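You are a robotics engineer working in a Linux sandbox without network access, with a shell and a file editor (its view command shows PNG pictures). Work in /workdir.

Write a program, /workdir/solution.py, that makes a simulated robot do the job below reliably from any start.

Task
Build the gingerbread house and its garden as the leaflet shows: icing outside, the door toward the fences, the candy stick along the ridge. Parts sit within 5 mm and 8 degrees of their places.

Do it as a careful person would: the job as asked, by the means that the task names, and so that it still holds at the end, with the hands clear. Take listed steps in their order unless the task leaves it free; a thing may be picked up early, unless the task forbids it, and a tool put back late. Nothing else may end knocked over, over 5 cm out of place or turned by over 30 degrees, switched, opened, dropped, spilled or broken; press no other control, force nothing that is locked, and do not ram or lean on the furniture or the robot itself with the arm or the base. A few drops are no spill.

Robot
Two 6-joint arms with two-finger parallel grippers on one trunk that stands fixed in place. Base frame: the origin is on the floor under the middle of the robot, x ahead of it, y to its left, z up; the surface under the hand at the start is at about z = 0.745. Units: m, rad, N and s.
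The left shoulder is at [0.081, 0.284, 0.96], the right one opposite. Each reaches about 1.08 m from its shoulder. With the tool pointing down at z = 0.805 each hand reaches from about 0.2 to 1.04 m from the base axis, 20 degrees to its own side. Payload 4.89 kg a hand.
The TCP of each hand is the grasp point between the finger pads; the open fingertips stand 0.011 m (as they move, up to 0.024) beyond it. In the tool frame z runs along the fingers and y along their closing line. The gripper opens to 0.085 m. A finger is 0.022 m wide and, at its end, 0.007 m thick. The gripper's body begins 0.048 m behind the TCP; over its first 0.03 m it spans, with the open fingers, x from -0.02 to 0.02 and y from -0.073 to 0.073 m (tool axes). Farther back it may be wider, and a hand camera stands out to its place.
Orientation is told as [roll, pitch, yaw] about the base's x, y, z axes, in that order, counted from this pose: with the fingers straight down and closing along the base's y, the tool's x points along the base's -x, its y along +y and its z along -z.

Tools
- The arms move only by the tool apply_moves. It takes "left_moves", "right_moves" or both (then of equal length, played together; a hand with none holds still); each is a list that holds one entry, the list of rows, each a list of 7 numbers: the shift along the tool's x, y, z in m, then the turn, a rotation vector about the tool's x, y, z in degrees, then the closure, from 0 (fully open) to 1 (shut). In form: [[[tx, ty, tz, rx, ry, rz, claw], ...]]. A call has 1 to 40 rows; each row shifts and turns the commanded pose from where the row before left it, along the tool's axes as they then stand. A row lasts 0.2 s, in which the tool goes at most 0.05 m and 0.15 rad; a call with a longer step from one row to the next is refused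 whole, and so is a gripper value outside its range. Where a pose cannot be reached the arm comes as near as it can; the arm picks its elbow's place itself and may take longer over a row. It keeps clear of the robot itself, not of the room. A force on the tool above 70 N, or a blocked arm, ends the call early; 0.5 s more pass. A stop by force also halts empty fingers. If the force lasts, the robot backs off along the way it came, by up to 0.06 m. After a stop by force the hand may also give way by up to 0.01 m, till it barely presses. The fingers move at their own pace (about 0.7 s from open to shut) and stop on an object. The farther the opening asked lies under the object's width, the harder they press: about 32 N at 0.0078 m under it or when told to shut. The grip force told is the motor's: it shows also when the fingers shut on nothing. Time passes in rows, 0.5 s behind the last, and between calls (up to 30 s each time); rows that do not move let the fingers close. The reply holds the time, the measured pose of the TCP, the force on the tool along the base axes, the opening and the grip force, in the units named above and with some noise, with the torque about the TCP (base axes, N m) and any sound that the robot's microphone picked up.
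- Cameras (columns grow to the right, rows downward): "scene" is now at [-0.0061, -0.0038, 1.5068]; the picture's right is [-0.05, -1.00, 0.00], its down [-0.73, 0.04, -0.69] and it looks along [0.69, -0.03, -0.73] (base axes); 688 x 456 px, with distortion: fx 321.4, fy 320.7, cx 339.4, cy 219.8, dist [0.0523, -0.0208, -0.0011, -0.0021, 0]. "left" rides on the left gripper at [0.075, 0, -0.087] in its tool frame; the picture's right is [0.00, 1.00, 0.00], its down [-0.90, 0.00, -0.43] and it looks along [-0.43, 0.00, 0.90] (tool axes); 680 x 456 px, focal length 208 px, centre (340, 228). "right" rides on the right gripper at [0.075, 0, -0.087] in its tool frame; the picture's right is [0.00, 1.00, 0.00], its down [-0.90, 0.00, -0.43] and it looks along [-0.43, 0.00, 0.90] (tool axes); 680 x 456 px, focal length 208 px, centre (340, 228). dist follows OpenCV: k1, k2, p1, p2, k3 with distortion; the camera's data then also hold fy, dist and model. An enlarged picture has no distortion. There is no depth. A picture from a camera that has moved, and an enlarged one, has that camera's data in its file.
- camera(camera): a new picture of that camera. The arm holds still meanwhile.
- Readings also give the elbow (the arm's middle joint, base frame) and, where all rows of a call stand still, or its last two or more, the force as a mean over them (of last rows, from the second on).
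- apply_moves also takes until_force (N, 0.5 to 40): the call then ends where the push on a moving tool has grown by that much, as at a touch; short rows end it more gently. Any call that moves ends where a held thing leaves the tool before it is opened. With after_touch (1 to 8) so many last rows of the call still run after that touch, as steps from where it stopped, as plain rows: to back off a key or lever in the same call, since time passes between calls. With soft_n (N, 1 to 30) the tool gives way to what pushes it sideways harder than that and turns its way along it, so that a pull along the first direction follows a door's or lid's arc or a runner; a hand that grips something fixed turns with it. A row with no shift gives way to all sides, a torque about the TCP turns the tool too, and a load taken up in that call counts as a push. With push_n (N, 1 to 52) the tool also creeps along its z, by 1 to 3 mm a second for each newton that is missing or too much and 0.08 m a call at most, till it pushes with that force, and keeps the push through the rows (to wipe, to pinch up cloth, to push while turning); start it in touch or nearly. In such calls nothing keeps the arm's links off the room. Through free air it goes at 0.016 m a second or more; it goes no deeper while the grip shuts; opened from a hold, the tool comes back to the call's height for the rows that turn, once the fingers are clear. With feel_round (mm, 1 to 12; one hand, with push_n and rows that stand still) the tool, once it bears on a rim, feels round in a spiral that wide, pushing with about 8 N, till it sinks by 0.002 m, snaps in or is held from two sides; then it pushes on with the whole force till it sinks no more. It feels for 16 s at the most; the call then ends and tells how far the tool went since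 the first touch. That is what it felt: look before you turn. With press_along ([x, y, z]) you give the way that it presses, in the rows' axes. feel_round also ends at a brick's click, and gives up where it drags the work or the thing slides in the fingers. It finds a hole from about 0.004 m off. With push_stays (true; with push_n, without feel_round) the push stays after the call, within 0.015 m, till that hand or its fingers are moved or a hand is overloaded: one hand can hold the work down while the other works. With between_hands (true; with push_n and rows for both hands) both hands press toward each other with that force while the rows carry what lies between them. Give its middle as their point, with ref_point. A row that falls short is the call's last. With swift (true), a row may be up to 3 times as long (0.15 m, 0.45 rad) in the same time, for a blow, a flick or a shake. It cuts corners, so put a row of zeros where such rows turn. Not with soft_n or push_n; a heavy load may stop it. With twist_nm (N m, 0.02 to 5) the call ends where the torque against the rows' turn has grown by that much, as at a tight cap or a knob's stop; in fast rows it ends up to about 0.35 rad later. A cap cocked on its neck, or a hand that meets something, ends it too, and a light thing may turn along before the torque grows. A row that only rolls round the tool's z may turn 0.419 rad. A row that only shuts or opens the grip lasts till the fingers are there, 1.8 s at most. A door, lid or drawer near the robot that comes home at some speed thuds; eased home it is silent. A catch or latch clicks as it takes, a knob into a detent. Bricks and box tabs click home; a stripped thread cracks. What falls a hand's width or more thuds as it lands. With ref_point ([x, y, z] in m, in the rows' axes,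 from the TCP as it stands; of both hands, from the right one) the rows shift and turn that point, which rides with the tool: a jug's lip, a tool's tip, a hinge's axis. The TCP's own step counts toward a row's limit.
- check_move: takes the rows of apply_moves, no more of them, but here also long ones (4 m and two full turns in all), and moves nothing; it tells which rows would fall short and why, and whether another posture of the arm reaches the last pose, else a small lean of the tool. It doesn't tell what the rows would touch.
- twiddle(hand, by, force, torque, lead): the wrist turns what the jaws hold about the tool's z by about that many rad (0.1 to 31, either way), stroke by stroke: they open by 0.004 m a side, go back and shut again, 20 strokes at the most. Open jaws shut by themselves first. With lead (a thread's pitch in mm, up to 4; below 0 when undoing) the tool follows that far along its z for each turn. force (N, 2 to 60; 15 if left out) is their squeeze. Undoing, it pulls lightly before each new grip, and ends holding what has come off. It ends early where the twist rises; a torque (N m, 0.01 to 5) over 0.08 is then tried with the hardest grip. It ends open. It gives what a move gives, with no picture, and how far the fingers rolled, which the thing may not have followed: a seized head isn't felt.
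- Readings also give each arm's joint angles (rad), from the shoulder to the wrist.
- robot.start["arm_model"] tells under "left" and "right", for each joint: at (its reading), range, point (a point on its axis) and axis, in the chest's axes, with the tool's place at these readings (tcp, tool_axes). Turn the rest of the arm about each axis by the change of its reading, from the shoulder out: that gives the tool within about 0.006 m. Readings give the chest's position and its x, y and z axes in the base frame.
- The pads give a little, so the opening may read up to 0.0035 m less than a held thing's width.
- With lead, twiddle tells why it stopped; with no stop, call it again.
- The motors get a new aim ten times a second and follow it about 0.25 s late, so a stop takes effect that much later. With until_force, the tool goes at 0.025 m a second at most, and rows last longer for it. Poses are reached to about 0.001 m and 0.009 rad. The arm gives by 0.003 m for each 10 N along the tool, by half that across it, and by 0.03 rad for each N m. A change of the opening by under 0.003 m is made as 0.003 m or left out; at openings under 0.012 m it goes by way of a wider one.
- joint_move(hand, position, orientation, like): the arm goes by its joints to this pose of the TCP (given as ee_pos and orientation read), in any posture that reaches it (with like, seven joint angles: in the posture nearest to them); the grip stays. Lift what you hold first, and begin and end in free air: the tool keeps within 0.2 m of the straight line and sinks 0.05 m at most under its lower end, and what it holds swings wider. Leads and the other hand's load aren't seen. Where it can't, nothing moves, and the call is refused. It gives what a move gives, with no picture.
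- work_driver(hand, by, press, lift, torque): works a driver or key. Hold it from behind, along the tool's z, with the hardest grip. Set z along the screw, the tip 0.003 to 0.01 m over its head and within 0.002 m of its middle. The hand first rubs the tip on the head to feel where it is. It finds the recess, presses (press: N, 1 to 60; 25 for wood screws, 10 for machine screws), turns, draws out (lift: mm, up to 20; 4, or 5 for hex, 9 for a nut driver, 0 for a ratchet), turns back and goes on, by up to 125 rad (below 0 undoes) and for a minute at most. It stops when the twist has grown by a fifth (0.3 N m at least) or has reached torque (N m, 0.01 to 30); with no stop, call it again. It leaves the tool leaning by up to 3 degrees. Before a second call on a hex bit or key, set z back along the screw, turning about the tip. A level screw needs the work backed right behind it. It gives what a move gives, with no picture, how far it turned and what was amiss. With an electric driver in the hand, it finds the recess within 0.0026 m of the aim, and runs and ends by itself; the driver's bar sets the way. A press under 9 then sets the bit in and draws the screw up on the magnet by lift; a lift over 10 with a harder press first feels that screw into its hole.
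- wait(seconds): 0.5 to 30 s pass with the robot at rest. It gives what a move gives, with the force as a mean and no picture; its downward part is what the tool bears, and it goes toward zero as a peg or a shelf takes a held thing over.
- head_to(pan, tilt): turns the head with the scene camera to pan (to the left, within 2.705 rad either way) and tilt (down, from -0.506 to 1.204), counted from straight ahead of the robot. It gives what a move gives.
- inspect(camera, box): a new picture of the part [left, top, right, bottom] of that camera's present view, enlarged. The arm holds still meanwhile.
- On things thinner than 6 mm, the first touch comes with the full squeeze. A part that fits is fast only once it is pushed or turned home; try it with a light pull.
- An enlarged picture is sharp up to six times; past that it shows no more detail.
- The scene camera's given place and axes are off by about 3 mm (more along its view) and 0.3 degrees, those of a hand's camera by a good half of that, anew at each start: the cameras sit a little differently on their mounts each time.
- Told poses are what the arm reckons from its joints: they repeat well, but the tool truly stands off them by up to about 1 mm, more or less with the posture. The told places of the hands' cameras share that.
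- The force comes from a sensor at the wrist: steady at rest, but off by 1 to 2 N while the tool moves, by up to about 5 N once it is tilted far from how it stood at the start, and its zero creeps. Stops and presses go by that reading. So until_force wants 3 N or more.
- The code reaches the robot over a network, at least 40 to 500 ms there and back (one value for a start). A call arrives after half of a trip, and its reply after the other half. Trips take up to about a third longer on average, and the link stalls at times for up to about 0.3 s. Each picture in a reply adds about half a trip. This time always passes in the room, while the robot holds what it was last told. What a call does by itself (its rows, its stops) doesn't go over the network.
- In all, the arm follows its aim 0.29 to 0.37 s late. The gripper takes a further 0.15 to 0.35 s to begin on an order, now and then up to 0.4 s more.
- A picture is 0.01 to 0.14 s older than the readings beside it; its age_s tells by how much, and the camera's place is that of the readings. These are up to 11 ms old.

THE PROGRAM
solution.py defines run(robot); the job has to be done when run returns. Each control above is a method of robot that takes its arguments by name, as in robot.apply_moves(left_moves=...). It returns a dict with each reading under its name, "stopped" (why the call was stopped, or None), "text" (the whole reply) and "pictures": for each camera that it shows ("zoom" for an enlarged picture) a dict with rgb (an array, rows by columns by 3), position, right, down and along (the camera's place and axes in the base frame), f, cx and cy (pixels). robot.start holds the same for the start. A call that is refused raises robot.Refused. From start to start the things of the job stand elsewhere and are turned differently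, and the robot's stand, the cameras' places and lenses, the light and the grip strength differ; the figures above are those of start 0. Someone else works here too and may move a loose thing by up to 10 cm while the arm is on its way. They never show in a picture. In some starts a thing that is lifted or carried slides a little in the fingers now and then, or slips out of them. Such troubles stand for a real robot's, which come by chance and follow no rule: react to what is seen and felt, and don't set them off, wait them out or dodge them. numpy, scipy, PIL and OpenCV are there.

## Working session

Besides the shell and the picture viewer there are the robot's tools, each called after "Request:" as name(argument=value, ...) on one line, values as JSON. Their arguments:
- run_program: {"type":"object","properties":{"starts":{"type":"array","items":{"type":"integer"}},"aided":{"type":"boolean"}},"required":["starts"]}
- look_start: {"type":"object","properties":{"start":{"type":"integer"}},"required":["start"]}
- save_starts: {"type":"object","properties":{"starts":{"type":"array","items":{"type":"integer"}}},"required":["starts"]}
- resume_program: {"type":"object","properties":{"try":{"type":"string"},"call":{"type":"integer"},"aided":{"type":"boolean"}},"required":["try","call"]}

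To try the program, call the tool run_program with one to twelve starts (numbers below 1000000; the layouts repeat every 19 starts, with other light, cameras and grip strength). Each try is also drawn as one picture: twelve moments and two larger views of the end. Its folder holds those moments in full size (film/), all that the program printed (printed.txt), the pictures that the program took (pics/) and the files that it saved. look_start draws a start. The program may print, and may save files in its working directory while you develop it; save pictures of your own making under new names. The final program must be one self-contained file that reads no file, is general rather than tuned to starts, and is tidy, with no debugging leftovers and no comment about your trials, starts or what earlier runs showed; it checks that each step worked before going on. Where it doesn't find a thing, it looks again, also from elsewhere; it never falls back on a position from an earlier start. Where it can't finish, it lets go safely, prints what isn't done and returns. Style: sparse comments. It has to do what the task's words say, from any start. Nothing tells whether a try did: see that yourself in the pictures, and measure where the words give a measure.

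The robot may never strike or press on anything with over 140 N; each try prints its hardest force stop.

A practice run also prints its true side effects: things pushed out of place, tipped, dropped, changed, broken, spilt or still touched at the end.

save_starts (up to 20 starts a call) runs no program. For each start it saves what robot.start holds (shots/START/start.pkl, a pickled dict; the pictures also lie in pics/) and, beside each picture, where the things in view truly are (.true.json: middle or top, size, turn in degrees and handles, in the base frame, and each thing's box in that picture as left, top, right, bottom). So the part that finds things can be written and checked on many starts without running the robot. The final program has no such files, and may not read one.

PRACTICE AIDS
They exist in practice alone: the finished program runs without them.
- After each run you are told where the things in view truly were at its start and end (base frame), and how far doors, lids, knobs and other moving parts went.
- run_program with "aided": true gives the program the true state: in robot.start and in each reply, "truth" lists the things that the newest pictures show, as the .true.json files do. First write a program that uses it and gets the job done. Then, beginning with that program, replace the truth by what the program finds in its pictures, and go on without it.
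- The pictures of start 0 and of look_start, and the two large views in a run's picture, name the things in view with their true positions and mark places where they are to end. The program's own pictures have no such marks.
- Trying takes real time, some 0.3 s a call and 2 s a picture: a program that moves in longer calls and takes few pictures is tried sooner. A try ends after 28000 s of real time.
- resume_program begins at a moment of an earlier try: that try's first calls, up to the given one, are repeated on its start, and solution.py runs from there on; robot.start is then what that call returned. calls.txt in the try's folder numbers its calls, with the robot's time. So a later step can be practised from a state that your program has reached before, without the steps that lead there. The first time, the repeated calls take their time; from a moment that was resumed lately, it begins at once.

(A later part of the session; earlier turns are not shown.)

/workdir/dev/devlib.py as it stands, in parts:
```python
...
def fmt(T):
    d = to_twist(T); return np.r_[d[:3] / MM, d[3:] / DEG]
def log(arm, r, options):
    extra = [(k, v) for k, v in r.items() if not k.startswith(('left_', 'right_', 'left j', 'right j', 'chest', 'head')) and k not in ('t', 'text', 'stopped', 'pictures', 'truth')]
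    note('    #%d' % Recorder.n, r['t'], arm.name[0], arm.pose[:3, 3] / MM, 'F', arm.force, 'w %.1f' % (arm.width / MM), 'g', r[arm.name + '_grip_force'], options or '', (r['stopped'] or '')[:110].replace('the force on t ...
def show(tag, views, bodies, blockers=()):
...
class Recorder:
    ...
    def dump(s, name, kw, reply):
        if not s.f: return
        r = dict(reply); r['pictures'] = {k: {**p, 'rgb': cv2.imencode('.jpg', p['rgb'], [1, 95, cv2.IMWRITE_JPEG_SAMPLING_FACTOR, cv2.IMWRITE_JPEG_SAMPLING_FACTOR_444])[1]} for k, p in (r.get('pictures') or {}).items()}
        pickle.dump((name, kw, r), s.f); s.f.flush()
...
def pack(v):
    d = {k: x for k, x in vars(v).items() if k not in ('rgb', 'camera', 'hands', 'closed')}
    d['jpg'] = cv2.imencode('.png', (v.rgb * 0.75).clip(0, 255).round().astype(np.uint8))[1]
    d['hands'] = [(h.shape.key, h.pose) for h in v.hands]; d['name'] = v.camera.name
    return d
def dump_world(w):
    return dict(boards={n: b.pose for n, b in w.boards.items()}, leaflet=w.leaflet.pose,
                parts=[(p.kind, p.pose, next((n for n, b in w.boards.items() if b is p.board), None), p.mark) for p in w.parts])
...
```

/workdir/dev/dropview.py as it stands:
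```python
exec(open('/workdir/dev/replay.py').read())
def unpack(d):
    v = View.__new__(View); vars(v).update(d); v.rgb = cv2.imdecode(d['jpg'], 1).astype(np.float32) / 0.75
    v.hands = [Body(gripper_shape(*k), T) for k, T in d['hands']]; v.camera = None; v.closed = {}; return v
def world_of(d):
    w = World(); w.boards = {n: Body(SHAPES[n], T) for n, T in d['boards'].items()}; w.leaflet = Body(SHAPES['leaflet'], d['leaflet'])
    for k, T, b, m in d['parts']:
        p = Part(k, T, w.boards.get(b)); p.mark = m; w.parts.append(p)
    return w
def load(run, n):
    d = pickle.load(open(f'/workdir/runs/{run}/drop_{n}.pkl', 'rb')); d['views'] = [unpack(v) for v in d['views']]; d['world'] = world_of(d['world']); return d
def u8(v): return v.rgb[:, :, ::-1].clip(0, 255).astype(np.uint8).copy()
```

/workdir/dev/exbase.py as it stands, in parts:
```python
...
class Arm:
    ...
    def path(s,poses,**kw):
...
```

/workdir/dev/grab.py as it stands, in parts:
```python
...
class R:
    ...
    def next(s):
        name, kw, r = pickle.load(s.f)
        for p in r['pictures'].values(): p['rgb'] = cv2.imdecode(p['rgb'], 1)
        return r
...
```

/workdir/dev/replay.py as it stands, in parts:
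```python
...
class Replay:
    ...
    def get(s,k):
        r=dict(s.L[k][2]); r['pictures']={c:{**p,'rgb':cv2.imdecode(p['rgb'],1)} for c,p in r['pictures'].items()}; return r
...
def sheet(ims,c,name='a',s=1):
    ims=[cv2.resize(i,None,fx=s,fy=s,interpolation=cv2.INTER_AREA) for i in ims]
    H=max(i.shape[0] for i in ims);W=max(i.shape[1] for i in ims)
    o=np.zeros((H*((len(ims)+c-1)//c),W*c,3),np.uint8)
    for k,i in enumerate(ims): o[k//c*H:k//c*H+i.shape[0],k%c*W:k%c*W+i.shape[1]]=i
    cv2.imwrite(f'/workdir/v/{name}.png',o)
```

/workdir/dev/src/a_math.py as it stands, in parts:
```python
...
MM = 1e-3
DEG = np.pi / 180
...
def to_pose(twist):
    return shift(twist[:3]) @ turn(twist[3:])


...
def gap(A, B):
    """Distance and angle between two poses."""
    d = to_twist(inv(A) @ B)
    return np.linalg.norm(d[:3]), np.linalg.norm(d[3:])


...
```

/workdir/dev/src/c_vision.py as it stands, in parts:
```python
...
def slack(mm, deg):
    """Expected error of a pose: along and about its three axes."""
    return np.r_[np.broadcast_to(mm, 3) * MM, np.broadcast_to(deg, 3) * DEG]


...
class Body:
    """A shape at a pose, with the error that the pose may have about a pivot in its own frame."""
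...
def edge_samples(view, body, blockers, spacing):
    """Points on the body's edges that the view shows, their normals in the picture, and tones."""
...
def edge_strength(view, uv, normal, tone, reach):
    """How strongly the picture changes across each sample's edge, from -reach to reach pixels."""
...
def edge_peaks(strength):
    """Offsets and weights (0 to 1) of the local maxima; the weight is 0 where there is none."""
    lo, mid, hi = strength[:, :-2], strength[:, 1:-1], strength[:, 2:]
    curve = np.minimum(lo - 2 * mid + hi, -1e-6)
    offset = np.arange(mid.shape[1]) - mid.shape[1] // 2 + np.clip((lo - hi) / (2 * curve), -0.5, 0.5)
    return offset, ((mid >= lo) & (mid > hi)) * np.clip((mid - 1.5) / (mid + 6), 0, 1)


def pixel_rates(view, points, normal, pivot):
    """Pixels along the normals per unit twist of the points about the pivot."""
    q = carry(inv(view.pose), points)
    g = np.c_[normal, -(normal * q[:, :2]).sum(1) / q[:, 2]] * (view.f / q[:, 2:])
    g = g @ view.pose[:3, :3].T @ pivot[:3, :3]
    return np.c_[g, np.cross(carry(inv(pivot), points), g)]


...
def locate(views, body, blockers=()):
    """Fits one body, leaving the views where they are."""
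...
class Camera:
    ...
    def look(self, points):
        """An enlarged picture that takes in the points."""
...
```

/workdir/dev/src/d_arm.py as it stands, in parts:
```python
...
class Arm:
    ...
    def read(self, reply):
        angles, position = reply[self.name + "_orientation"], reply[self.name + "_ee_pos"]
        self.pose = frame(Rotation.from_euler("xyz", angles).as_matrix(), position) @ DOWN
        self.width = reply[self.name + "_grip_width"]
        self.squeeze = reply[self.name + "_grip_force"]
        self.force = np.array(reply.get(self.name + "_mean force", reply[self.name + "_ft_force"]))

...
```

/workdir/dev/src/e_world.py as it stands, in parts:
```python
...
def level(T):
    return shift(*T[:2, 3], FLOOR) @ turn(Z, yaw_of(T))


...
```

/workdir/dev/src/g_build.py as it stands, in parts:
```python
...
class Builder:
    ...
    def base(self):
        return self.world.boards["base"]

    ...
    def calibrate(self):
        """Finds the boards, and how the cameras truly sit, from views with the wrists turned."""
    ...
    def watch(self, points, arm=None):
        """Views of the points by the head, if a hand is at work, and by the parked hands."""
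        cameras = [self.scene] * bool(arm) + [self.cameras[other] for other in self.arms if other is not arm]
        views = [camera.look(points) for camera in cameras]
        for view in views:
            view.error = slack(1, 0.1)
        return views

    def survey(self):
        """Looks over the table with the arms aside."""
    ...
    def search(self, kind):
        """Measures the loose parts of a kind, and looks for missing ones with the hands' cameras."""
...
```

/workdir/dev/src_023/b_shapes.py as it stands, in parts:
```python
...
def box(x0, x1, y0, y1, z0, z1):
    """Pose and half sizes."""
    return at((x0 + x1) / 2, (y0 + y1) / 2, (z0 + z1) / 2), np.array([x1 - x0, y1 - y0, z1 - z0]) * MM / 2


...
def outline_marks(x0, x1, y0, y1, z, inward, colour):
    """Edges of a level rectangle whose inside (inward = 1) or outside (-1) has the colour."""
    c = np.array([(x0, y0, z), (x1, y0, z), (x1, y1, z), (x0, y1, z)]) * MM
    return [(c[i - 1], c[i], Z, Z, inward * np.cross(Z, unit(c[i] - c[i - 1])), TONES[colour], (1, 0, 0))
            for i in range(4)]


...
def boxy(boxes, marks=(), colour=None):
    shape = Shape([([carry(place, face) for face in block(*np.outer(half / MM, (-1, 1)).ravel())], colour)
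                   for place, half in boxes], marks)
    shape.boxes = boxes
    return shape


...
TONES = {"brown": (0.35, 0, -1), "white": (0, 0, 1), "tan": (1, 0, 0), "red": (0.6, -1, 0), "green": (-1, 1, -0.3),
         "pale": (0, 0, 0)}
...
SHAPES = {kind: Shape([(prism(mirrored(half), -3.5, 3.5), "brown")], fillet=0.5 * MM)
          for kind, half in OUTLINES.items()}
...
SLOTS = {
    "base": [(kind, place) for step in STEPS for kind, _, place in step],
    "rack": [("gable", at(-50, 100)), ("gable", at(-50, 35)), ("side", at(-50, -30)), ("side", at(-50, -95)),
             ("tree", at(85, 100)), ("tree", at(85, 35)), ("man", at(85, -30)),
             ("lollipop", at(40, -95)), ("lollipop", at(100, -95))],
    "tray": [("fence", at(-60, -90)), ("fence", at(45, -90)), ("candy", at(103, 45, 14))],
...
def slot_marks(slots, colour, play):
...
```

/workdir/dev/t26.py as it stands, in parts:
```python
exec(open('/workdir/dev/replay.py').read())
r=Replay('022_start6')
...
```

```bash
cd /workdir; awk '/^PLAN tree/{c++} c==2' runs/024_start6/log.txt | sed '/^study/,$d' | grep -v -E "^(slot|loose|still|leaflet|icing|  board)" | cut -c1-150;  awk '/^PLAN lollipop/{c++} c==5' runs/024_start6/log.txt | sed '/^SURVEY/,$d' | grep -v -E "^(slot|loose|still|leaflet|icing|  board)" | cut -c1-150
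```

```text
PLAN tree left 0.0 [0. 0. 70.25 0. 180. 0. ] 0.024 0.016 to FINAL [-96. 35. -2. 0. 0. 0.] lean [0, 0]
    #285 556.8 r [490.3 -439.9 1099.7] F [0.9 2. 1.4] w 15.6 g 0.0   
    #286 561.8 l [776.7 186.8 911.2] F [-0.7 -0.7 0.4] w 23.3 g 0.0   
fetch tree [776.15 185.42 750.84 0.07 0.02 -87.51] 0.72 0.85 303
    #290 566.8 l [776.4 185.6 864.5] F [-0.2 -0.7 1. ] w 23.3 g 0.1 {'until_force': 6}  
fetch tree [776.44 185.52 750.55 0.12 0.04 -87.53] 0.69 0.84 293
    #294 572.0 l [776.2 185.4 827.9] F [0.2 -0.19 0.45] w 23.3 g 0.1 {'until_force': 5}  
    #295 574.6 l [776.6 185.3 820.7] F [-0.2 -0.53 0.78] w 23.3 g 0.0 {'until_force': 4}  
    #296 576.2 l [776.6 185.3 820.7] F [-0.16 -0.55 0.79] w 6.7 g 1.2   
    #297 577.6 l [776.6 185.3 820.7] F [-0.18 -0.58 0.79] w 10.8 g 0.0   
    #298 579.2 l [776.6 185.3 820.7] F [-0.17 -0.53 0.77] w 6.7 g 3.4   
hold [0.11 -0.21 -0.1 -0.05 -0.02 -0.08]
    #299 581.2 l [776.5 185.4 836.9] F [0.1 -0.2 -0.4] w 6.7 g 3.2   
    #300 584.0 l [789.9 30.3 882.8] F [-0.4 0.2 -0.1] w 6.7 g 3.1   
     try [-2.52 -0.04 0.26 -0.11 0.71 -0.1 ] 0.66 0.8 305
     try [-2.71 0.03 0.01 -0.09 -0.35 -0.07] 0.73 0.79 298
     try [-2.7 0.04 -0.04 -0.09 -0.49 -0.06] 0.73 0.79 298
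sight tree [-2.71 0.03 0.01 -0.09 -0.35 -0.07] 0.73 0.79 SLID 
    #304 588.3 l [790.9 34.3 956.6] F [-0.5 -0.4 -0.4] w 6.7 g 3.2   
     try [-0.23 -0.39 0.18 -0.16 0.12 0.03] 0.73 0.83 336
     try [-0.26 -0.39 0.21 -0.16 0.13 0.03] 0.72 0.83 336
     try [-0.26 -0.39 0.22 -0.16 0.13 0.03] 0.71 0.83 336
sight tree [-0.23 -0.39 0.18 -0.16 0.12 0.03] 0.73 0.83  high
    #308 596.6 l [790.9 30.8 836.8] F [-0.1 -0.6 0.6] w 6.7 g 2.4 {'until_force': 6}  
     try [-2.76 0.1 -0.12 -0.03 0.9 0.02] 0.63 0.68 234
     try [-3.06 0.23 -0.37 0.05 0.11 -0.02] 0.67 0.66 230
     try [-3.07 0.24 -0.38 0.04 -0.04 -0.03] 0.67 0.67 229
sight tree [-2.76 0.1 -0.12 -0.03 0.9 0.02] 0.63 0.68 SLID 
    #312 600.5 l [790.9 34.9 833.4] F [-0.07 -0.75 0.26] w 6.7 g 3.5 {'until_force': 4}  
over (0, 0) [-0.72 0.44 14.59 0.24 -0.04 -0.03]
    #313 602.5 l [790. 33.6 830.4] F [-0.2 -0.3 0.6] w 6.7 g 3.4 {'until_force': 3} stopped in row 6 (left hand): TOUCH 
     try [-0.43 0.08 0.29 -0.11 0.39 0. ] 0.58 0.69 228
     try [-3.62 0.12 0.12 -0.1 0.64 0.02] 0.65 0.69 222
     try [-3.6 0.13 0.13 -0.09 0.37 0. ] 0.68 0.69 220
sight tree [-3.62 0.12 0.12 -0.1 0.64 0.02] 0.65 0.69 SLID 
    #317 606.0 l [789.9 34.3 837.4] F [0.3 -0.1 -0.3] w 6.7 g 3.3   
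    #318 608.6 l [790.5 33.8 956.3] F [-0.3 -0.1 -0.4] w 6.7 g 3.2   
     try [-1.08 0.06 0.7 -0.1 0.49 -0.27] 0.68 0.81 335
     try [-2.29 0.15 0.71 -0.05 1.38 -0.01] 0.67 0.82 337
     try [-2.29 0.15 0.72 -0.06 1.36 -0.01] 0.67 0.82 336
sight tree [-1.08 0.06 0.7 -0.1 0.49 -0.27] 0.68 0.81  high
    #322 617.1 l [790.6 32.8 835.6] F [-0.2 0. 0.2] w 6.7 g 2.8 {'until_force': 6}  
     try [-1.78 -0.08 -0.25 -0.06 0.54 0.07] 0.63 0.69 231
     try [-1.96 -0.01 -0.43 -0.04 -0.24 0.04] 0.68 0.68 229
     try [-1.94 -0.01 -0.43 -0.03 -0.51 0.01] 0.7 0.68 229
sight tree [-1.96 -0.01 -0.43 -0.04 -0.24 0.04] 0.68 0.68 SLID 
    #326 621.1 l [790.6 33.5 832.8] F [-0.22 -0.17 0.42] w 6.7 g 3.1 {'until_force': 4}  
over (0, 0) [0.37 -0.1 14.66 -0.14 -0.13 0.2 ]
    #327 623.1 l [790.7 33.5 830.4] F [-0.6 -0.6 0.6] w 6.7 g 3.7 {'until_force': 3} stopped in row 6 (left hand): TOUCH 
     try [-2.41 -0.19 -0.37 -0.17 0.85 0.02] 0.68 0.69 223
     try [-2.74 -0.09 -0.67 -0.09 0.41 0. ] 0.7 0.68 225
     try [-2.71 -0.08 -0.66 -0.08 0.15 -0.01] 0.72 0.67 224
sight tree [-2.71 -0.08 -0.66 -0.08 0.15 -0.01] 0.72 0.67 SLID 
    #331 626.7 l [790.9 34.2 836.2] F [-0.4 -0.5 0. ] w 6.7 g 3.8   
    #332 629.4 l [790.1 34. 955.5] F [-0.4 -0.1 -0.1] w 6.7 g 3.0   
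     try [-0.64 -0.29 0.28 -0.15 0.32 -0.19] 0.67 0.81 334
     try [-1.15 -0.26 0.3 -0.14 0.69 -0.05] 0.65 0.81 334
     try [-1.26 -0.24 0.28 -0.12 0.76 -0.03] 0.65 0.82 333
sight tree [-0.64 -0.29 0.28 -0.15 0.32 -0.19] 0.67 0.81  high
    #336 637.8 l [790.9 32.3 835.6] F [0. -0.3 0.5] w 6.7 g 3.6 {'until_force': 6}  
     try [-1.7 -0.09 -0.63 -0.05 0.42 0.05] 0.67 0.69 232
     try [-1.91 0. -0.96 0.02 -0.21 0.03] 0.67 0.66 229
     try [-1.9 0.02 -0.97 0.03 -0.39 0.02] 0.67 0.67 229
sight tree [-1.7 -0.09 -0.63 -0.05 0.42 0.05] 0.67 0.69  
    #340 641.8 l [789.8 31.4 833.5] F [0.01 -0.09 0.51] w 6.7 g 3.3 {'until_force': 4}  
over (1, 0) [0.76 -0.47 15.1 0.17 0.22 0.08]
    #341 644.5 l [790.6 31.3 825.9] F [-0.15 -0.08 0.43] w 6.7 g 3.6 {'until_force': 3}  
    #342 647.1 l [790.9 31. 818.2] F [-0.21 -0.06 2.16] w 6.7 g 3.3 {'until_force': 5}  
down [1.27 0.64 -0.21 0.17 0.1 0.08]
    #343 648.7 l [790.7 30.8 817.8] F [-0.22 -0.27 1.12] w 15.6 g 0.1   
    #344 650.9 l [790.5 30.7 861.2] F [-0.2 -0.2 -0.3] w 15.6 g 0.0   
     try [0.87 0.62 -0.46 0.09 -0.01 -0.12] 0.71 0.75 234
     try [0.81 1.11 -0.68 0.43 0.02 0.61] 0.73 0.76 233
placed tree [0.37 0.5 -0.68 0.11 -0.01 -0.1 ] 0.71 0.75
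    #348 659.0 l [492.1 441.7 1099.6] F [0.7 -0.4 0.8] w 15.6 g 0.0   
    #350 663.6 l [590.6 243.7 890.1] F [0. -0.3 0.3] w 15.6 g 0.0   
    #352 671.0 l [570.2 133. 890.2] F [-0.2 -0.3 0.3] w 15.6 g 0.0   
PLAN lollipop left 13.1 [-22.96 0.14 -1.69 89.85 -0.27 155.63] 0.013 0.012 to rest [70. 50.72 23.18 81.09 80.6 -60.74] lean [28, 14]
    #490 1021.0 r [491.1 -441.6 1100.2] F [0.8 1.1 1.4] w 30.0 g 0.1   
    #491 1025.8 l [704.3 135.6 911.6] F [-1.4 -0.7 -1. ] w 13.2 g 0.1   
fetch lollipop [702.11 133.8 763.15 -96.17 50.54 92.73] 0.85 0.83 164
    #495 1033.6 l [703.2 133.6 811. ] F [-1.5 -0.7 -0.8] w 13.2 g 0.0 {'until_force': 6}  
fetch lollipop [702.73 133.53 763.07 -96.16 50.42 92.88] 0.85 0.84 165
    #499 1038.0 l [703.4 132.7 792.5] F [-1.44 -0.93 -0.64] w 13.2 g 0.0 {'until_force': 5}  
    #500 1040.6 l [703.3 132.6 786.8] F [-1.25 -0.75 -0.42] w 13.2 g 0.1 {'until_force': 4}  
    #501 1042.4 l [703.2 132.8 785.8] F [-1.19 -0.84 -0.49] w 3.6 g 31.3   
hold [0.17 0.03 -0.23 0.15 0.04 -0.27]
    #502 1044.3 l [703.4 133.5 802.4] F [-1.4 -0.9 -1.3] w 3.6 g 31.4   
    #503 1048.8 l [721.3 197.6 828.6] F [-0.8 -1.5 -0.3] w 3.6 g 31.3   
     try [0.07 -0.02 -0.41 0.25 -0.09 -0. ] 0.39 0.59 163
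     try [0.78 -0.21 -1.01 2.23 0.33 -0.11] 0.42 0.57 169
     try [-1.56 0.31 -0.64 -2.28 2.35 -0.06] 0.42 0.59 181
sight lollipop [0.07 -0.02 -0.41 0.25 -0.09 -0. ] 0.39 0.59  
    #507 1053.3 l [721.3 197.4 932.8] F [-0.7 -0.9 -0.8] w 3.1 g 31.3   
     try [0.04 -0.1 -0.43 0.35 -0.08 0.06] 0.4 0.59 202
     try [0.14 -0.11 -0.52 0.33 -0.28 0.04] 0.41 0.6 200
     try [0.16 -0.11 -0.52 0.34 -0.32 0.04] 0.4 0.6 201
sight lollipop [0.04 -0.1 -0.43 0.35 -0.08 0.06] 0.4 0.59  high
    #511 1066.1 l [598.8 331.5 841.1] F [-0.7 -0.4 -0.2] w 3.1 g 31.7 {'until_force': 4}  
    #512 1069.8 l [598.9 331.4 801.3] F [0.4 -1. 2.6] w 3.1 g 31.6 {'until_force': 3}  
    #513 1071.5 l [598.7 331.3 801.2] F [-0.49 -0.67 0.6 ] w 12.0 g 0.0   
    #514 1074.1 l [598.2 331.2 860.9] F [-0.8 -0.7 -1.2] w 12.0 g 0.0   
TROUBLE the part is not in the hand as it was
    #515 1077.9 l [490.2 439.6 1099.9] F [0.4 -0.5 0.2] w 12.0 g 0.2   
     try [-0.2 0.25 0. 0.02 0.02 0.28] 1.0 0.97 11
     try [0.09 0.07 0. 0.02 -0.02 0.04] 0.45 0.58 11
     try [0.16 -0.08 -0.1 -0.05 -0. 0.2 ] 0.81 0.82 214
     try [-0.07 0.29 0.41 0.12 0.06 0.31] 0.62 0.92 102
     try [-0.33 -0.15 -0.18 0.07 0.04 -0.16] 0.69 0.78 185
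     try [0.22 0.51 0.31 0.13 0.01 0.13] 0.68 0.85 50
     try [0.1 0.14 0.01 0.28 0.06 0.35] 0.73 0.65 169
     try [0.18 -0.01 0.28 0.04 -0.08 0.08] 0.97 0.75 117
     try [0.38 0.05 0.27 -0.04 0.07 0.19] 1.0 0.56 43
     try [-0.1 -0.17 0.12 0.4 -0. 0.07] 0.82 0.76 137
     try [-0.09 -0.83 0.15 0.57 -0. 0.17] 0.8 0.76 142
     try [0.48 -0.3 -0.23 -0.1 0.29 0.06] 0.65 0.87 335
     try [0.53 -0.33 -0.27 -0.14 0.43 0.09] 0.67 0.86 336
     try [0.13 -0.09 -0.27 -0.16 0.1 0.31] 0.71 0.85 339
     try [0.13 -0.08 -0.3 -0.17 0.14 0.34] 0.71 0.85 338
     try [-0.11 0.01 -0.19 -0.1 0.1 0. ] 0.87 0.84 123
```

```bash
cd /workdir; python3 - <<'EOF'
import cv2,numpy as np
ims=[]
for n in ('s303_sight_tree','s307_sight_tree','s311_sight_tree','s506_sight_lollipop'):
    a=cv2.imread(f'runs/024_start6/{n}.jpg'); ims.append(np.hstack([a[:456],a[456:,:680]]))
cv2.imwrite('v/a.png',cv2.resize(np.vstack(ims),None,fx=0.9,fy=0.9,interpolation=cv2.INTER_AREA))
EOF
```

```text
(no output)
```

View /workdir/v/a.png

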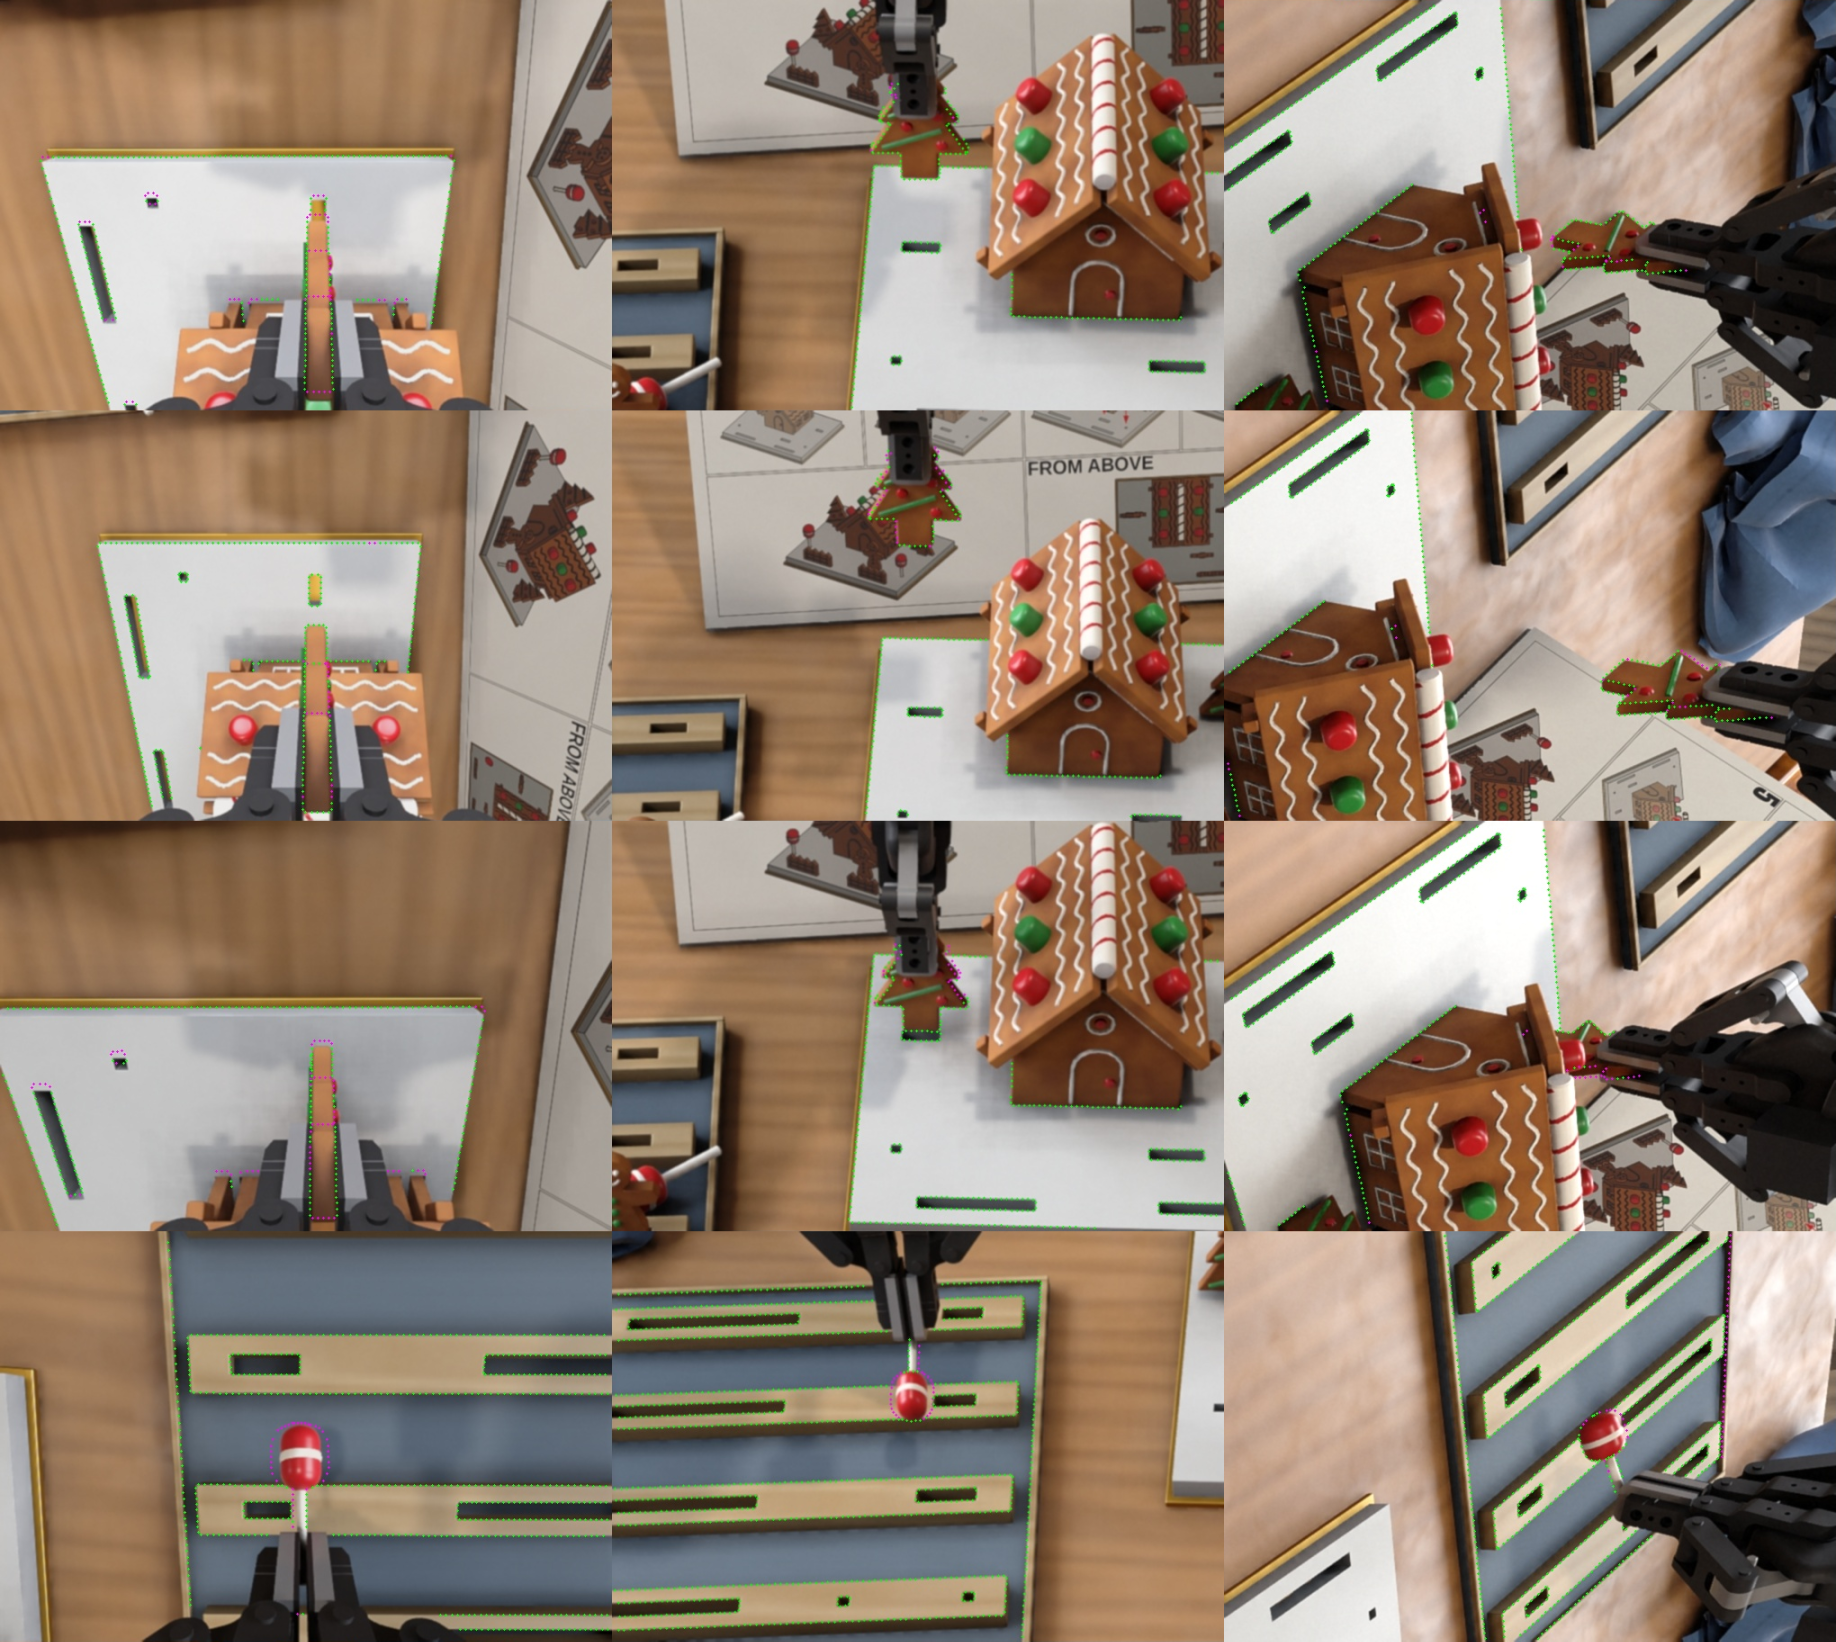

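```bash
cd /workdir; for r in runs/02[124]_*; do python3 - $r <<'EOF'
import sys,re,numpy as np
L=[l for l in open(sys.argv[1]+'/log.txt') if l.startswith('  board')]
v=np.array([[float(x) for x in re.search(r'\[(.*?)\]',l).group(1).split()]+[float(l.split(']')[1].split()[0])] for l in L])
d=np.hypot(v[:,0],v[:,1]); print(sys.argv[1],len(v),'>1.5:',(d>1.5).sum(),'>2.2:',(d>2.2).sum(),'score<.85',(v[:,6]<.85).sum(),'min',v[:,6].min())
EOF
done; grep -B6 "^TROUBLE a board" runs/024_start6/log.txt | cut -c1-170; ls runs/024_start6/*lost*; grep -B8 "^TROUBLE there is no free" runs/024_start6/log.txt | cut -c1-170
```

```text
runs/021_start0 144 >1.5: 1 >2.2: 1 score<.85 2 min 0.76
runs/021_start3 69 >1.5: 9 >2.2: 3 score<.85 4 min 0.71
runs/021_start4 81 >1.5: 3 >2.2: 0 score<.85 6 min 0.76
runs/021_start5 62 >1.5: 0 >2.2: 0 score<.85 2 min 0.75
runs/022_start1 72 >1.5: 10 >2.2: 2 score<.85 4 min 0.77
runs/022_start10 78 >1.5: 6 >2.2: 2 score<.85 2 min 0.77
runs/022_start6 37 >1.5: 0 >2.2: 0 score<.85 1 min 0.76
runs/022_start7 66 >1.5: 2 >2.2: 1 score<.85 4 min 0.7
runs/022_start8 71 >1.5: 4 >2.2: 2 score<.85 1 min 0.77
runs/022_start9 58 >1.5: 2 >2.2: 0 score<.85 1 min 0.7
runs/024_start6 97 >1.5: 7 >2.2: 5 score<.85 4 min 0.56
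runs/024_start9 93 >1.5: 5 >2.2: 0 score<.85 5 min 0.71
     try [0.03 -1.29 0.57 -1.39 0.03 0.03] 0.7 0.84 90
     try [0.02 -1.28 1.52 -1.22 -0.34 0.04] 0.66 0.86 88
     try [0.01 -1.27 1.55 -1.2 -0.36 0.04] 0.68 0.86 88
sight lollipop [0.03 -1.29 0.57 -1.39 0.03 0.03] 0.7 0.84  high
    #458 948.8 r [696.7 58.8 819.7] F [-1.7 0. 2.7] w 19.2 g 21.7 {'until_force': 6}  
  board [0.06 -0.01 0.36 0.01 0.01 -0.05] 0.56 461 [0.97 0.74 0. -0.02] [0.11 0.27 0. -0. ]
TROUBLE a board is not where it was
runs/024_start6/s461_lost.jpg
hold [-0.48 -0.66 1.11 0.26 -0.33 -0.06]
    #406 806.2 l [556.2 190. 799.9] F [-0.6 -0.4 -1.2] w 19.7 g 21.4   
    #407 812.9 l [606.3 197.1 817.7] F [-0.2 -0.3 0.5] w 19.7 g 21.1   
  board [1.47 -1.02 0.66 0.05 -0.07 0.11] 0.92 1523 [1.09 0.26 -0. -0.01] [-1.36 -0.22 0.03 -0.07]
     try [-0.52 -3.33 0.44 -4.16 0.06 0.37] 0.48 0.77 161
     try [0.13 -2.89 0.72 -3.68 -1.68 0.08] 0.52 0.79 162
     try [2.32 0.75 0.9 0.15 -4.02 -0.02] 0.51 0.8 181
sight lollipop [0.13 -2.89 0.72 -3.68 -1.68 0.08] 0.52 0.79  
TROUBLE there is no free way for the arm
```

```bash
cd /workdir; cat > dev/t27.py <<'EOF'
# cache own/watch views of all sights over the base
exec(open('/workdir/dev/replay.py').read())
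import re
for run in sys.argv[1:]:
    r = Replay(run); b = Builder(r); b.calibrate(); b.survey(); w = b.world
    lines = open(f'/workdir/runs/{run}/log.txt').read().split('\n')
    cases = []
    for f in sorted(glob.glob(f'/workdir/runs/{run}/s*_*.jpg')):
        n, tag = re.match(r's(\d+)_(.*)\.jpg', os.path.basename(f)).groups(); n = int(n)
        if not tag.startswith(('sight', 'placed', 'lost')): continue
        i = max(k for k, l in enumerate(lines) if re.match(r' +#(\d+) ', l) and int(l.split()[0][1:]) < n)
        plans = [l for l in lines[:i] if l.startswith('PLAN')]
        def where(l):
            v = np.array(re.findall(r'\[(.*?)\]', l)[1].split(), float); return l.split()[1], to_pose(np.r_[v[:3] * MM, v[3:] * DEG])
        def final(l):
            k, T = where(l); return any(k == kk and gap(T, TT)[0] < 0.001 for kk, TT in SLOTS['base']) or k == 'roof'
        if not final(plans[-1]): continue
        placed = {}
        for l in plans[:-1] + plans[-1:] * tag.startswith('placed'):
            if final(l): k, T = where(l); placed[tuple(T[:3, 3].round(3))] = (k, T)
        for arm in b.arms: arm.read(r.get(max(k for k in range(n) if r.L[k][0] == 'apply_moves')))
        r.k = n - 3; name = r.L[n - 2][1]['camera']; arm = next(a for a in b.arms if a.name == name)
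        pts = b.base.corners
        views = [b.cameras[arm].look(pts)] + b.watch(pts, arm)
        v = np.array(re.search(r'\[(.*?)\]', plans[-1]).group(1).split(), float); tool = to_pose(np.r_[v[:3] * MM, v[3:] * DEG])
        if not tag.startswith('placed'): placed[tuple(where(plans[-1])[1][:3, 3].round(3))] = (where(plans[-1])[0], inv(b.base.pose) @ arm.pose @ inv(tool))
        cases.append(dict(n=n, tag=tag, views=[pack(v) for v in views], placed=list(placed.values())))
    pickle.dump(dict(world=dump_world(w), cases=cases), open(f'/workdir/dev/base_{run}.pkl', 'wb'))
    print(run, len(cases))
EOF
(python3 dev/t27.py 024_start6 022_start1 022_start8 > /tmp/o1 2>&1 &) ; sleep 2; sed 's#/tmp/rp#/tmp/rp2#g' dev/replay.py > /tmp/replay2.py; sed 's#/workdir/dev/replay.py#/tmp/replay2.py#' dev/t27.py > /tmp/t27b.py; python3 /tmp/t27b.py 024_start9 021_start3 022_start10; sleep 10; cat /tmp/o1
```

```text
024_start9 49
021_start3 39
022_start10 43
024_start6 47
022_start1 35
022_start8 42
```

View /workdir/runs/024_start6/s461_lost.jpg

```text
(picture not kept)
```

```bash
cd /workdir; cat > dev/t28.py <<'EOF'
exec(open('/workdir/dev/dropview.py').read())
def model(extra):
    return boxy([box(-126.4, 126.4, -101.3, 101.3, 0, 10), box(-130, 130, -105, 105, -6, 0)],
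                outline_marks(-126.3, 126.3, -101.3, 101.3, 10, 1, "white") + slot_marks(SLOTS["base"], "white", (0.6, 0.35)) + extra)
TONES['yellow'] = (0.7, 0.3, -1)
foot = outline_marks(-126.45, 126.45, -101.35, 101.35, 0.05, -1, "yellow")
rim = outline_marks(-130, 130, -105, 105, 0, 1, "pale")
M = {'old': model([]), 'foot': model(foot), 'both': model(foot + rim)}
ims = []
for run in sys.argv[1:]:
    d = pickle.load(open(f'/workdir/dev/base_{run}.pkl', 'rb')); w = world_of(d['world']); B = level(w.boards['base'].pose)
    res = {k: [] for k in M}
    for c in d['cases']:
        v = unpack(c['views'][0]); blockers = [Body(SHAPES[k], B @ T) for k, T in c['placed']]
        for k, S in M.items():
            t = locate([v], Body(S, B, slack((1.2, 1.2, 0.5), (0.1, 0.1, 0.36))), blockers)
            res[k].append(np.r_[fmt(inv(B) @ t.pose), t.score])
            if k == 'both' and c['n'] in (311, 461, 140) and run == '024_start6':
                Recorder.n = c['n']; show('x', [v], [t], blockers); ims.append(cv2.imread('s%03d_x.jpg' % c['n'])[:, :680])
    for k in M:
        a = np.array(res[k]); e = np.hypot(*(a[:, :2] - np.median(a[:, :2], 0)).T)
        print(run, k, 'mean', a.mean(0), 'sd', a[:, :3].std(0), 'max %.1f' % e.max(), (e > 1.5).sum(), 'min score %.2f' % a[:, 6].min())
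if ims: sheet(ims, 2)
EOF
python3 dev/t28.py 024_start6 022_start1 022_start8 024_start9 021_start3 022_start10
```

```text
024_start6 old mean [-0.39 -0.15 -0.05 -0.01  0.01  0.01  0.93] sd [0.84 0.3  0.18] max 2.7 8 min score 0.77
024_start6 foot mean [-0.16 -0.16 -0.05 -0.01  0.    0.01  0.92] sd [0.41 0.3  0.18] max 1.9 2 min score 0.67
024_start6 both mean [-0.15 -0.17 -0.06 -0.01  0.    0.01  0.89] sd [0.39 0.32 0.18] max 1.7 1 min score 0.62
022_start1 old mean [-0.43 -0.12  0.08  0.01 -0.02  0.03  0.97] sd [1.02 0.39 0.22] max 2.4 10 min score 0.83
022_start1 foot mean [-0.3  -0.14  0.08  0.01 -0.02  0.03  0.93] sd [0.99 0.39 0.23] max 2.3 9 min score 0.70
022_start1 both mean [-0.18 -0.15  0.05  0.01 -0.01  0.03  0.92] sd [0.93 0.45 0.25] max 2.9 7 min score 0.76
022_start8 old mean [ 0.13  0.14 -0.    0.02 -0.01 -0.03  0.97] sd [0.55 0.55 0.24] max 1.9 3 min score 0.85
022_start8 foot mean [ 0.15  0.11 -0.    0.02 -0.01 -0.03  0.92] sd [0.5  0.55 0.28] max 1.8 1 min score 0.70
022_start8 both mean [ 0.24  0.1  -0.05  0.02 -0.01 -0.02  0.91] sd [0.46 0.53 0.32] max 1.5 1 min score 0.60
024_start9 old mean [-0.18 -0.17  0.03  0.01 -0.02  0.02  0.97] sd [0.48 0.32 0.16] max 1.2 0 min score 0.86
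024_start9 foot mean [-0.17 -0.2   0.03  0.01 -0.02  0.02  0.93] sd [0.48 0.36 0.17] max 1.2 0 min score 0.69
024_start9 both mean [-0.11 -0.22 -0.02  0.01 -0.03  0.01  0.92] sd [0.55 0.39 0.2 ] max 1.3 0 min score 0.58
021_start3 old mean [ 0.46 -0.06 -0.02 -0.    0.01 -0.01  0.96] sd [0.85 0.36 0.2 ] max 2.2 5 min score 0.88
021_start3 foot mean [ 0.35 -0.06 -0.06  0.    0.   -0.01  0.95] sd [0.68 0.37 0.22] max 2.1 4 min score 0.81
021_start3 both mean [ 0.39 -0.08 -0.06 -0.    0.    0.    0.94] sd [0.71 0.38 0.22] max 2.3 4 min score 0.82
022_start10 old mean [ 0.07  0.01  0.04 -0.    0.   -0.    0.97] sd [0.57 0.46 0.15] max 1.3 0 min score 0.86
022_start10 foot mean [ 0.08  0.01  0.03 -0.    0.    0.    0.95] sd [0.55 0.47 0.16] max 1.3 0 min score 0.73
022_start10 both mean [0.02 0.02 0.01 0.   0.   0.01 0.92] sd [0.64 0.47 0.18] max 1.6 1 min score 0.71
```

View /workdir/v/a.png

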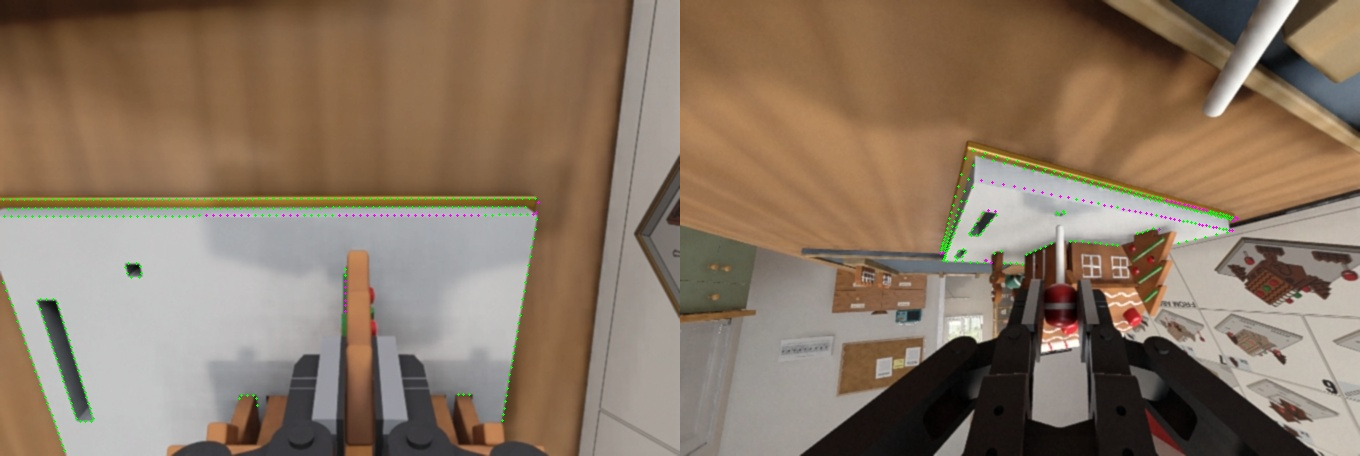

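```bash
cd /workdir; python3 - <<'EOF'
import cv2,numpy as np
a=cv2.imread('v/a.png')
cv2.imwrite('v/b.png',np.vstack([cv2.resize(a[185:235,330:550],None,fx=6,fy=6,interpolation=cv2.INTER_CUBIC),cv2.resize(a[135:215,930:1150],None,fx=6,fy=6,interpolation=cv2.INTER_CUBIC)]))
EOF
```

```text
(no output)
```

View /workdir/v/b.png

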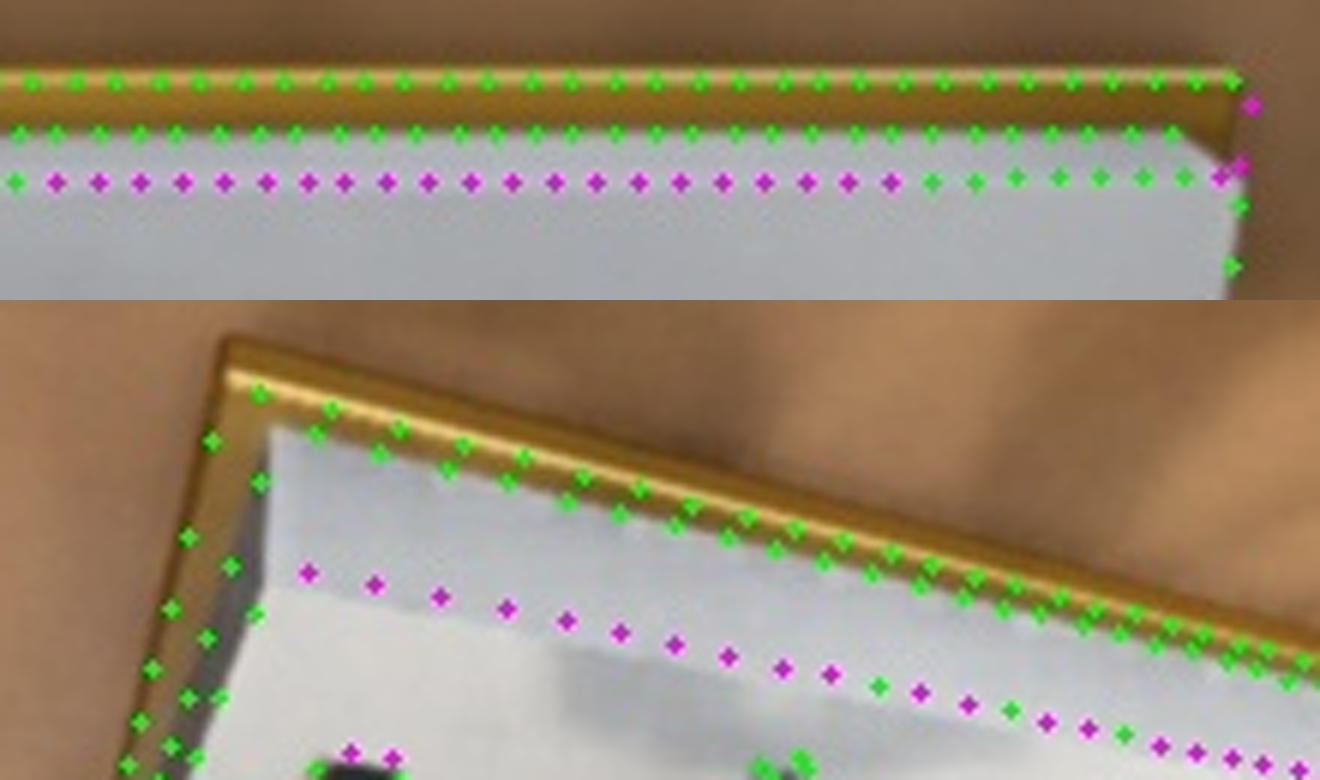

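```bash
cd /workdir; cat > dev/t29.py <<'EOF'
exec(open('/workdir/dev/dropview.py').read())
TONES['yellow'] = (0.3, 0, -1)
rows = []
for run in sys.argv[1:]:
    d = pickle.load(open(f'/workdir/dev/base_{run}.pkl', 'rb')); w = world_of(d['world']); B = level(w.boards['base'].pose)
    for c in d['cases'][::2]:
      for pv in c['views']:
        v = unpack(pv); blockers = [Body(SHAPES[k], B @ T) for k, T in c['placed']]
        t = locate([v], Body(SHAPES['base'], B, slack((0.8, 0.8, 0.5), (0.1, 0.1, 0.36))), blockers)
        if t.score < 0.96 or t.count < 150: continue
        for k, m in enumerate(outline_marks(-126.45, 126.45, -101.35, 101.35, 0.05, -1, "yellow")):
            f = Body(boxy(SHAPES['base'].boxes, [m]), t.pose)
            pts, uv, n, tone = edge_samples(v, f, [f, *blockers], 6)
            if len(uv) < 15: continue
            off, wt = edge_peaks(edge_strength(v, uv, n, tone, 6)); pick = np.arange(len(uv)), wt.argmax(1)
            r = pixel_rates(v, pts, n, t.pose) * MM; out = m[4]
            rows.append((k % 2, np.median(r[:, :3] @ out), np.median(r[:, 2]), np.median(off[pick]), np.median(wt[pick])))
a = np.array(rows); a = a[a[:, 4] > 0.3]
for k in (0, 1):
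    s = a[a[:, 0] == k]; wgt = np.ones(len(s))
    for _ in range(8):
        x = np.linalg.lstsq(s[:, 1:3] * wgt[:, None], s[:, 3] * wgt, rcond=None)[0]; res = s[:, 3] - s[:, 1:3] @ x; wgt = 1 / (1 + res ** 2)
    print(k, len(s), 'out, z', x, 'res', np.percentile(abs(res), [50, 80, 95]), 'raw', np.percentile(s[:, 3], [10, 50, 90]))
EOF
python3 dev/t29.py 024_start6 022_start1 022_start8 024_start9 021_start3 022_start10
```

```text
0 95 out, z [-0.5  -2.29] res [0.09 0.27 1.63] raw [-0.83  1.57  2.12]
1 125 out, z [-0.58 -2.46] res [0.13 0.35 0.49] raw [-1.11  2.02  2.52]
```

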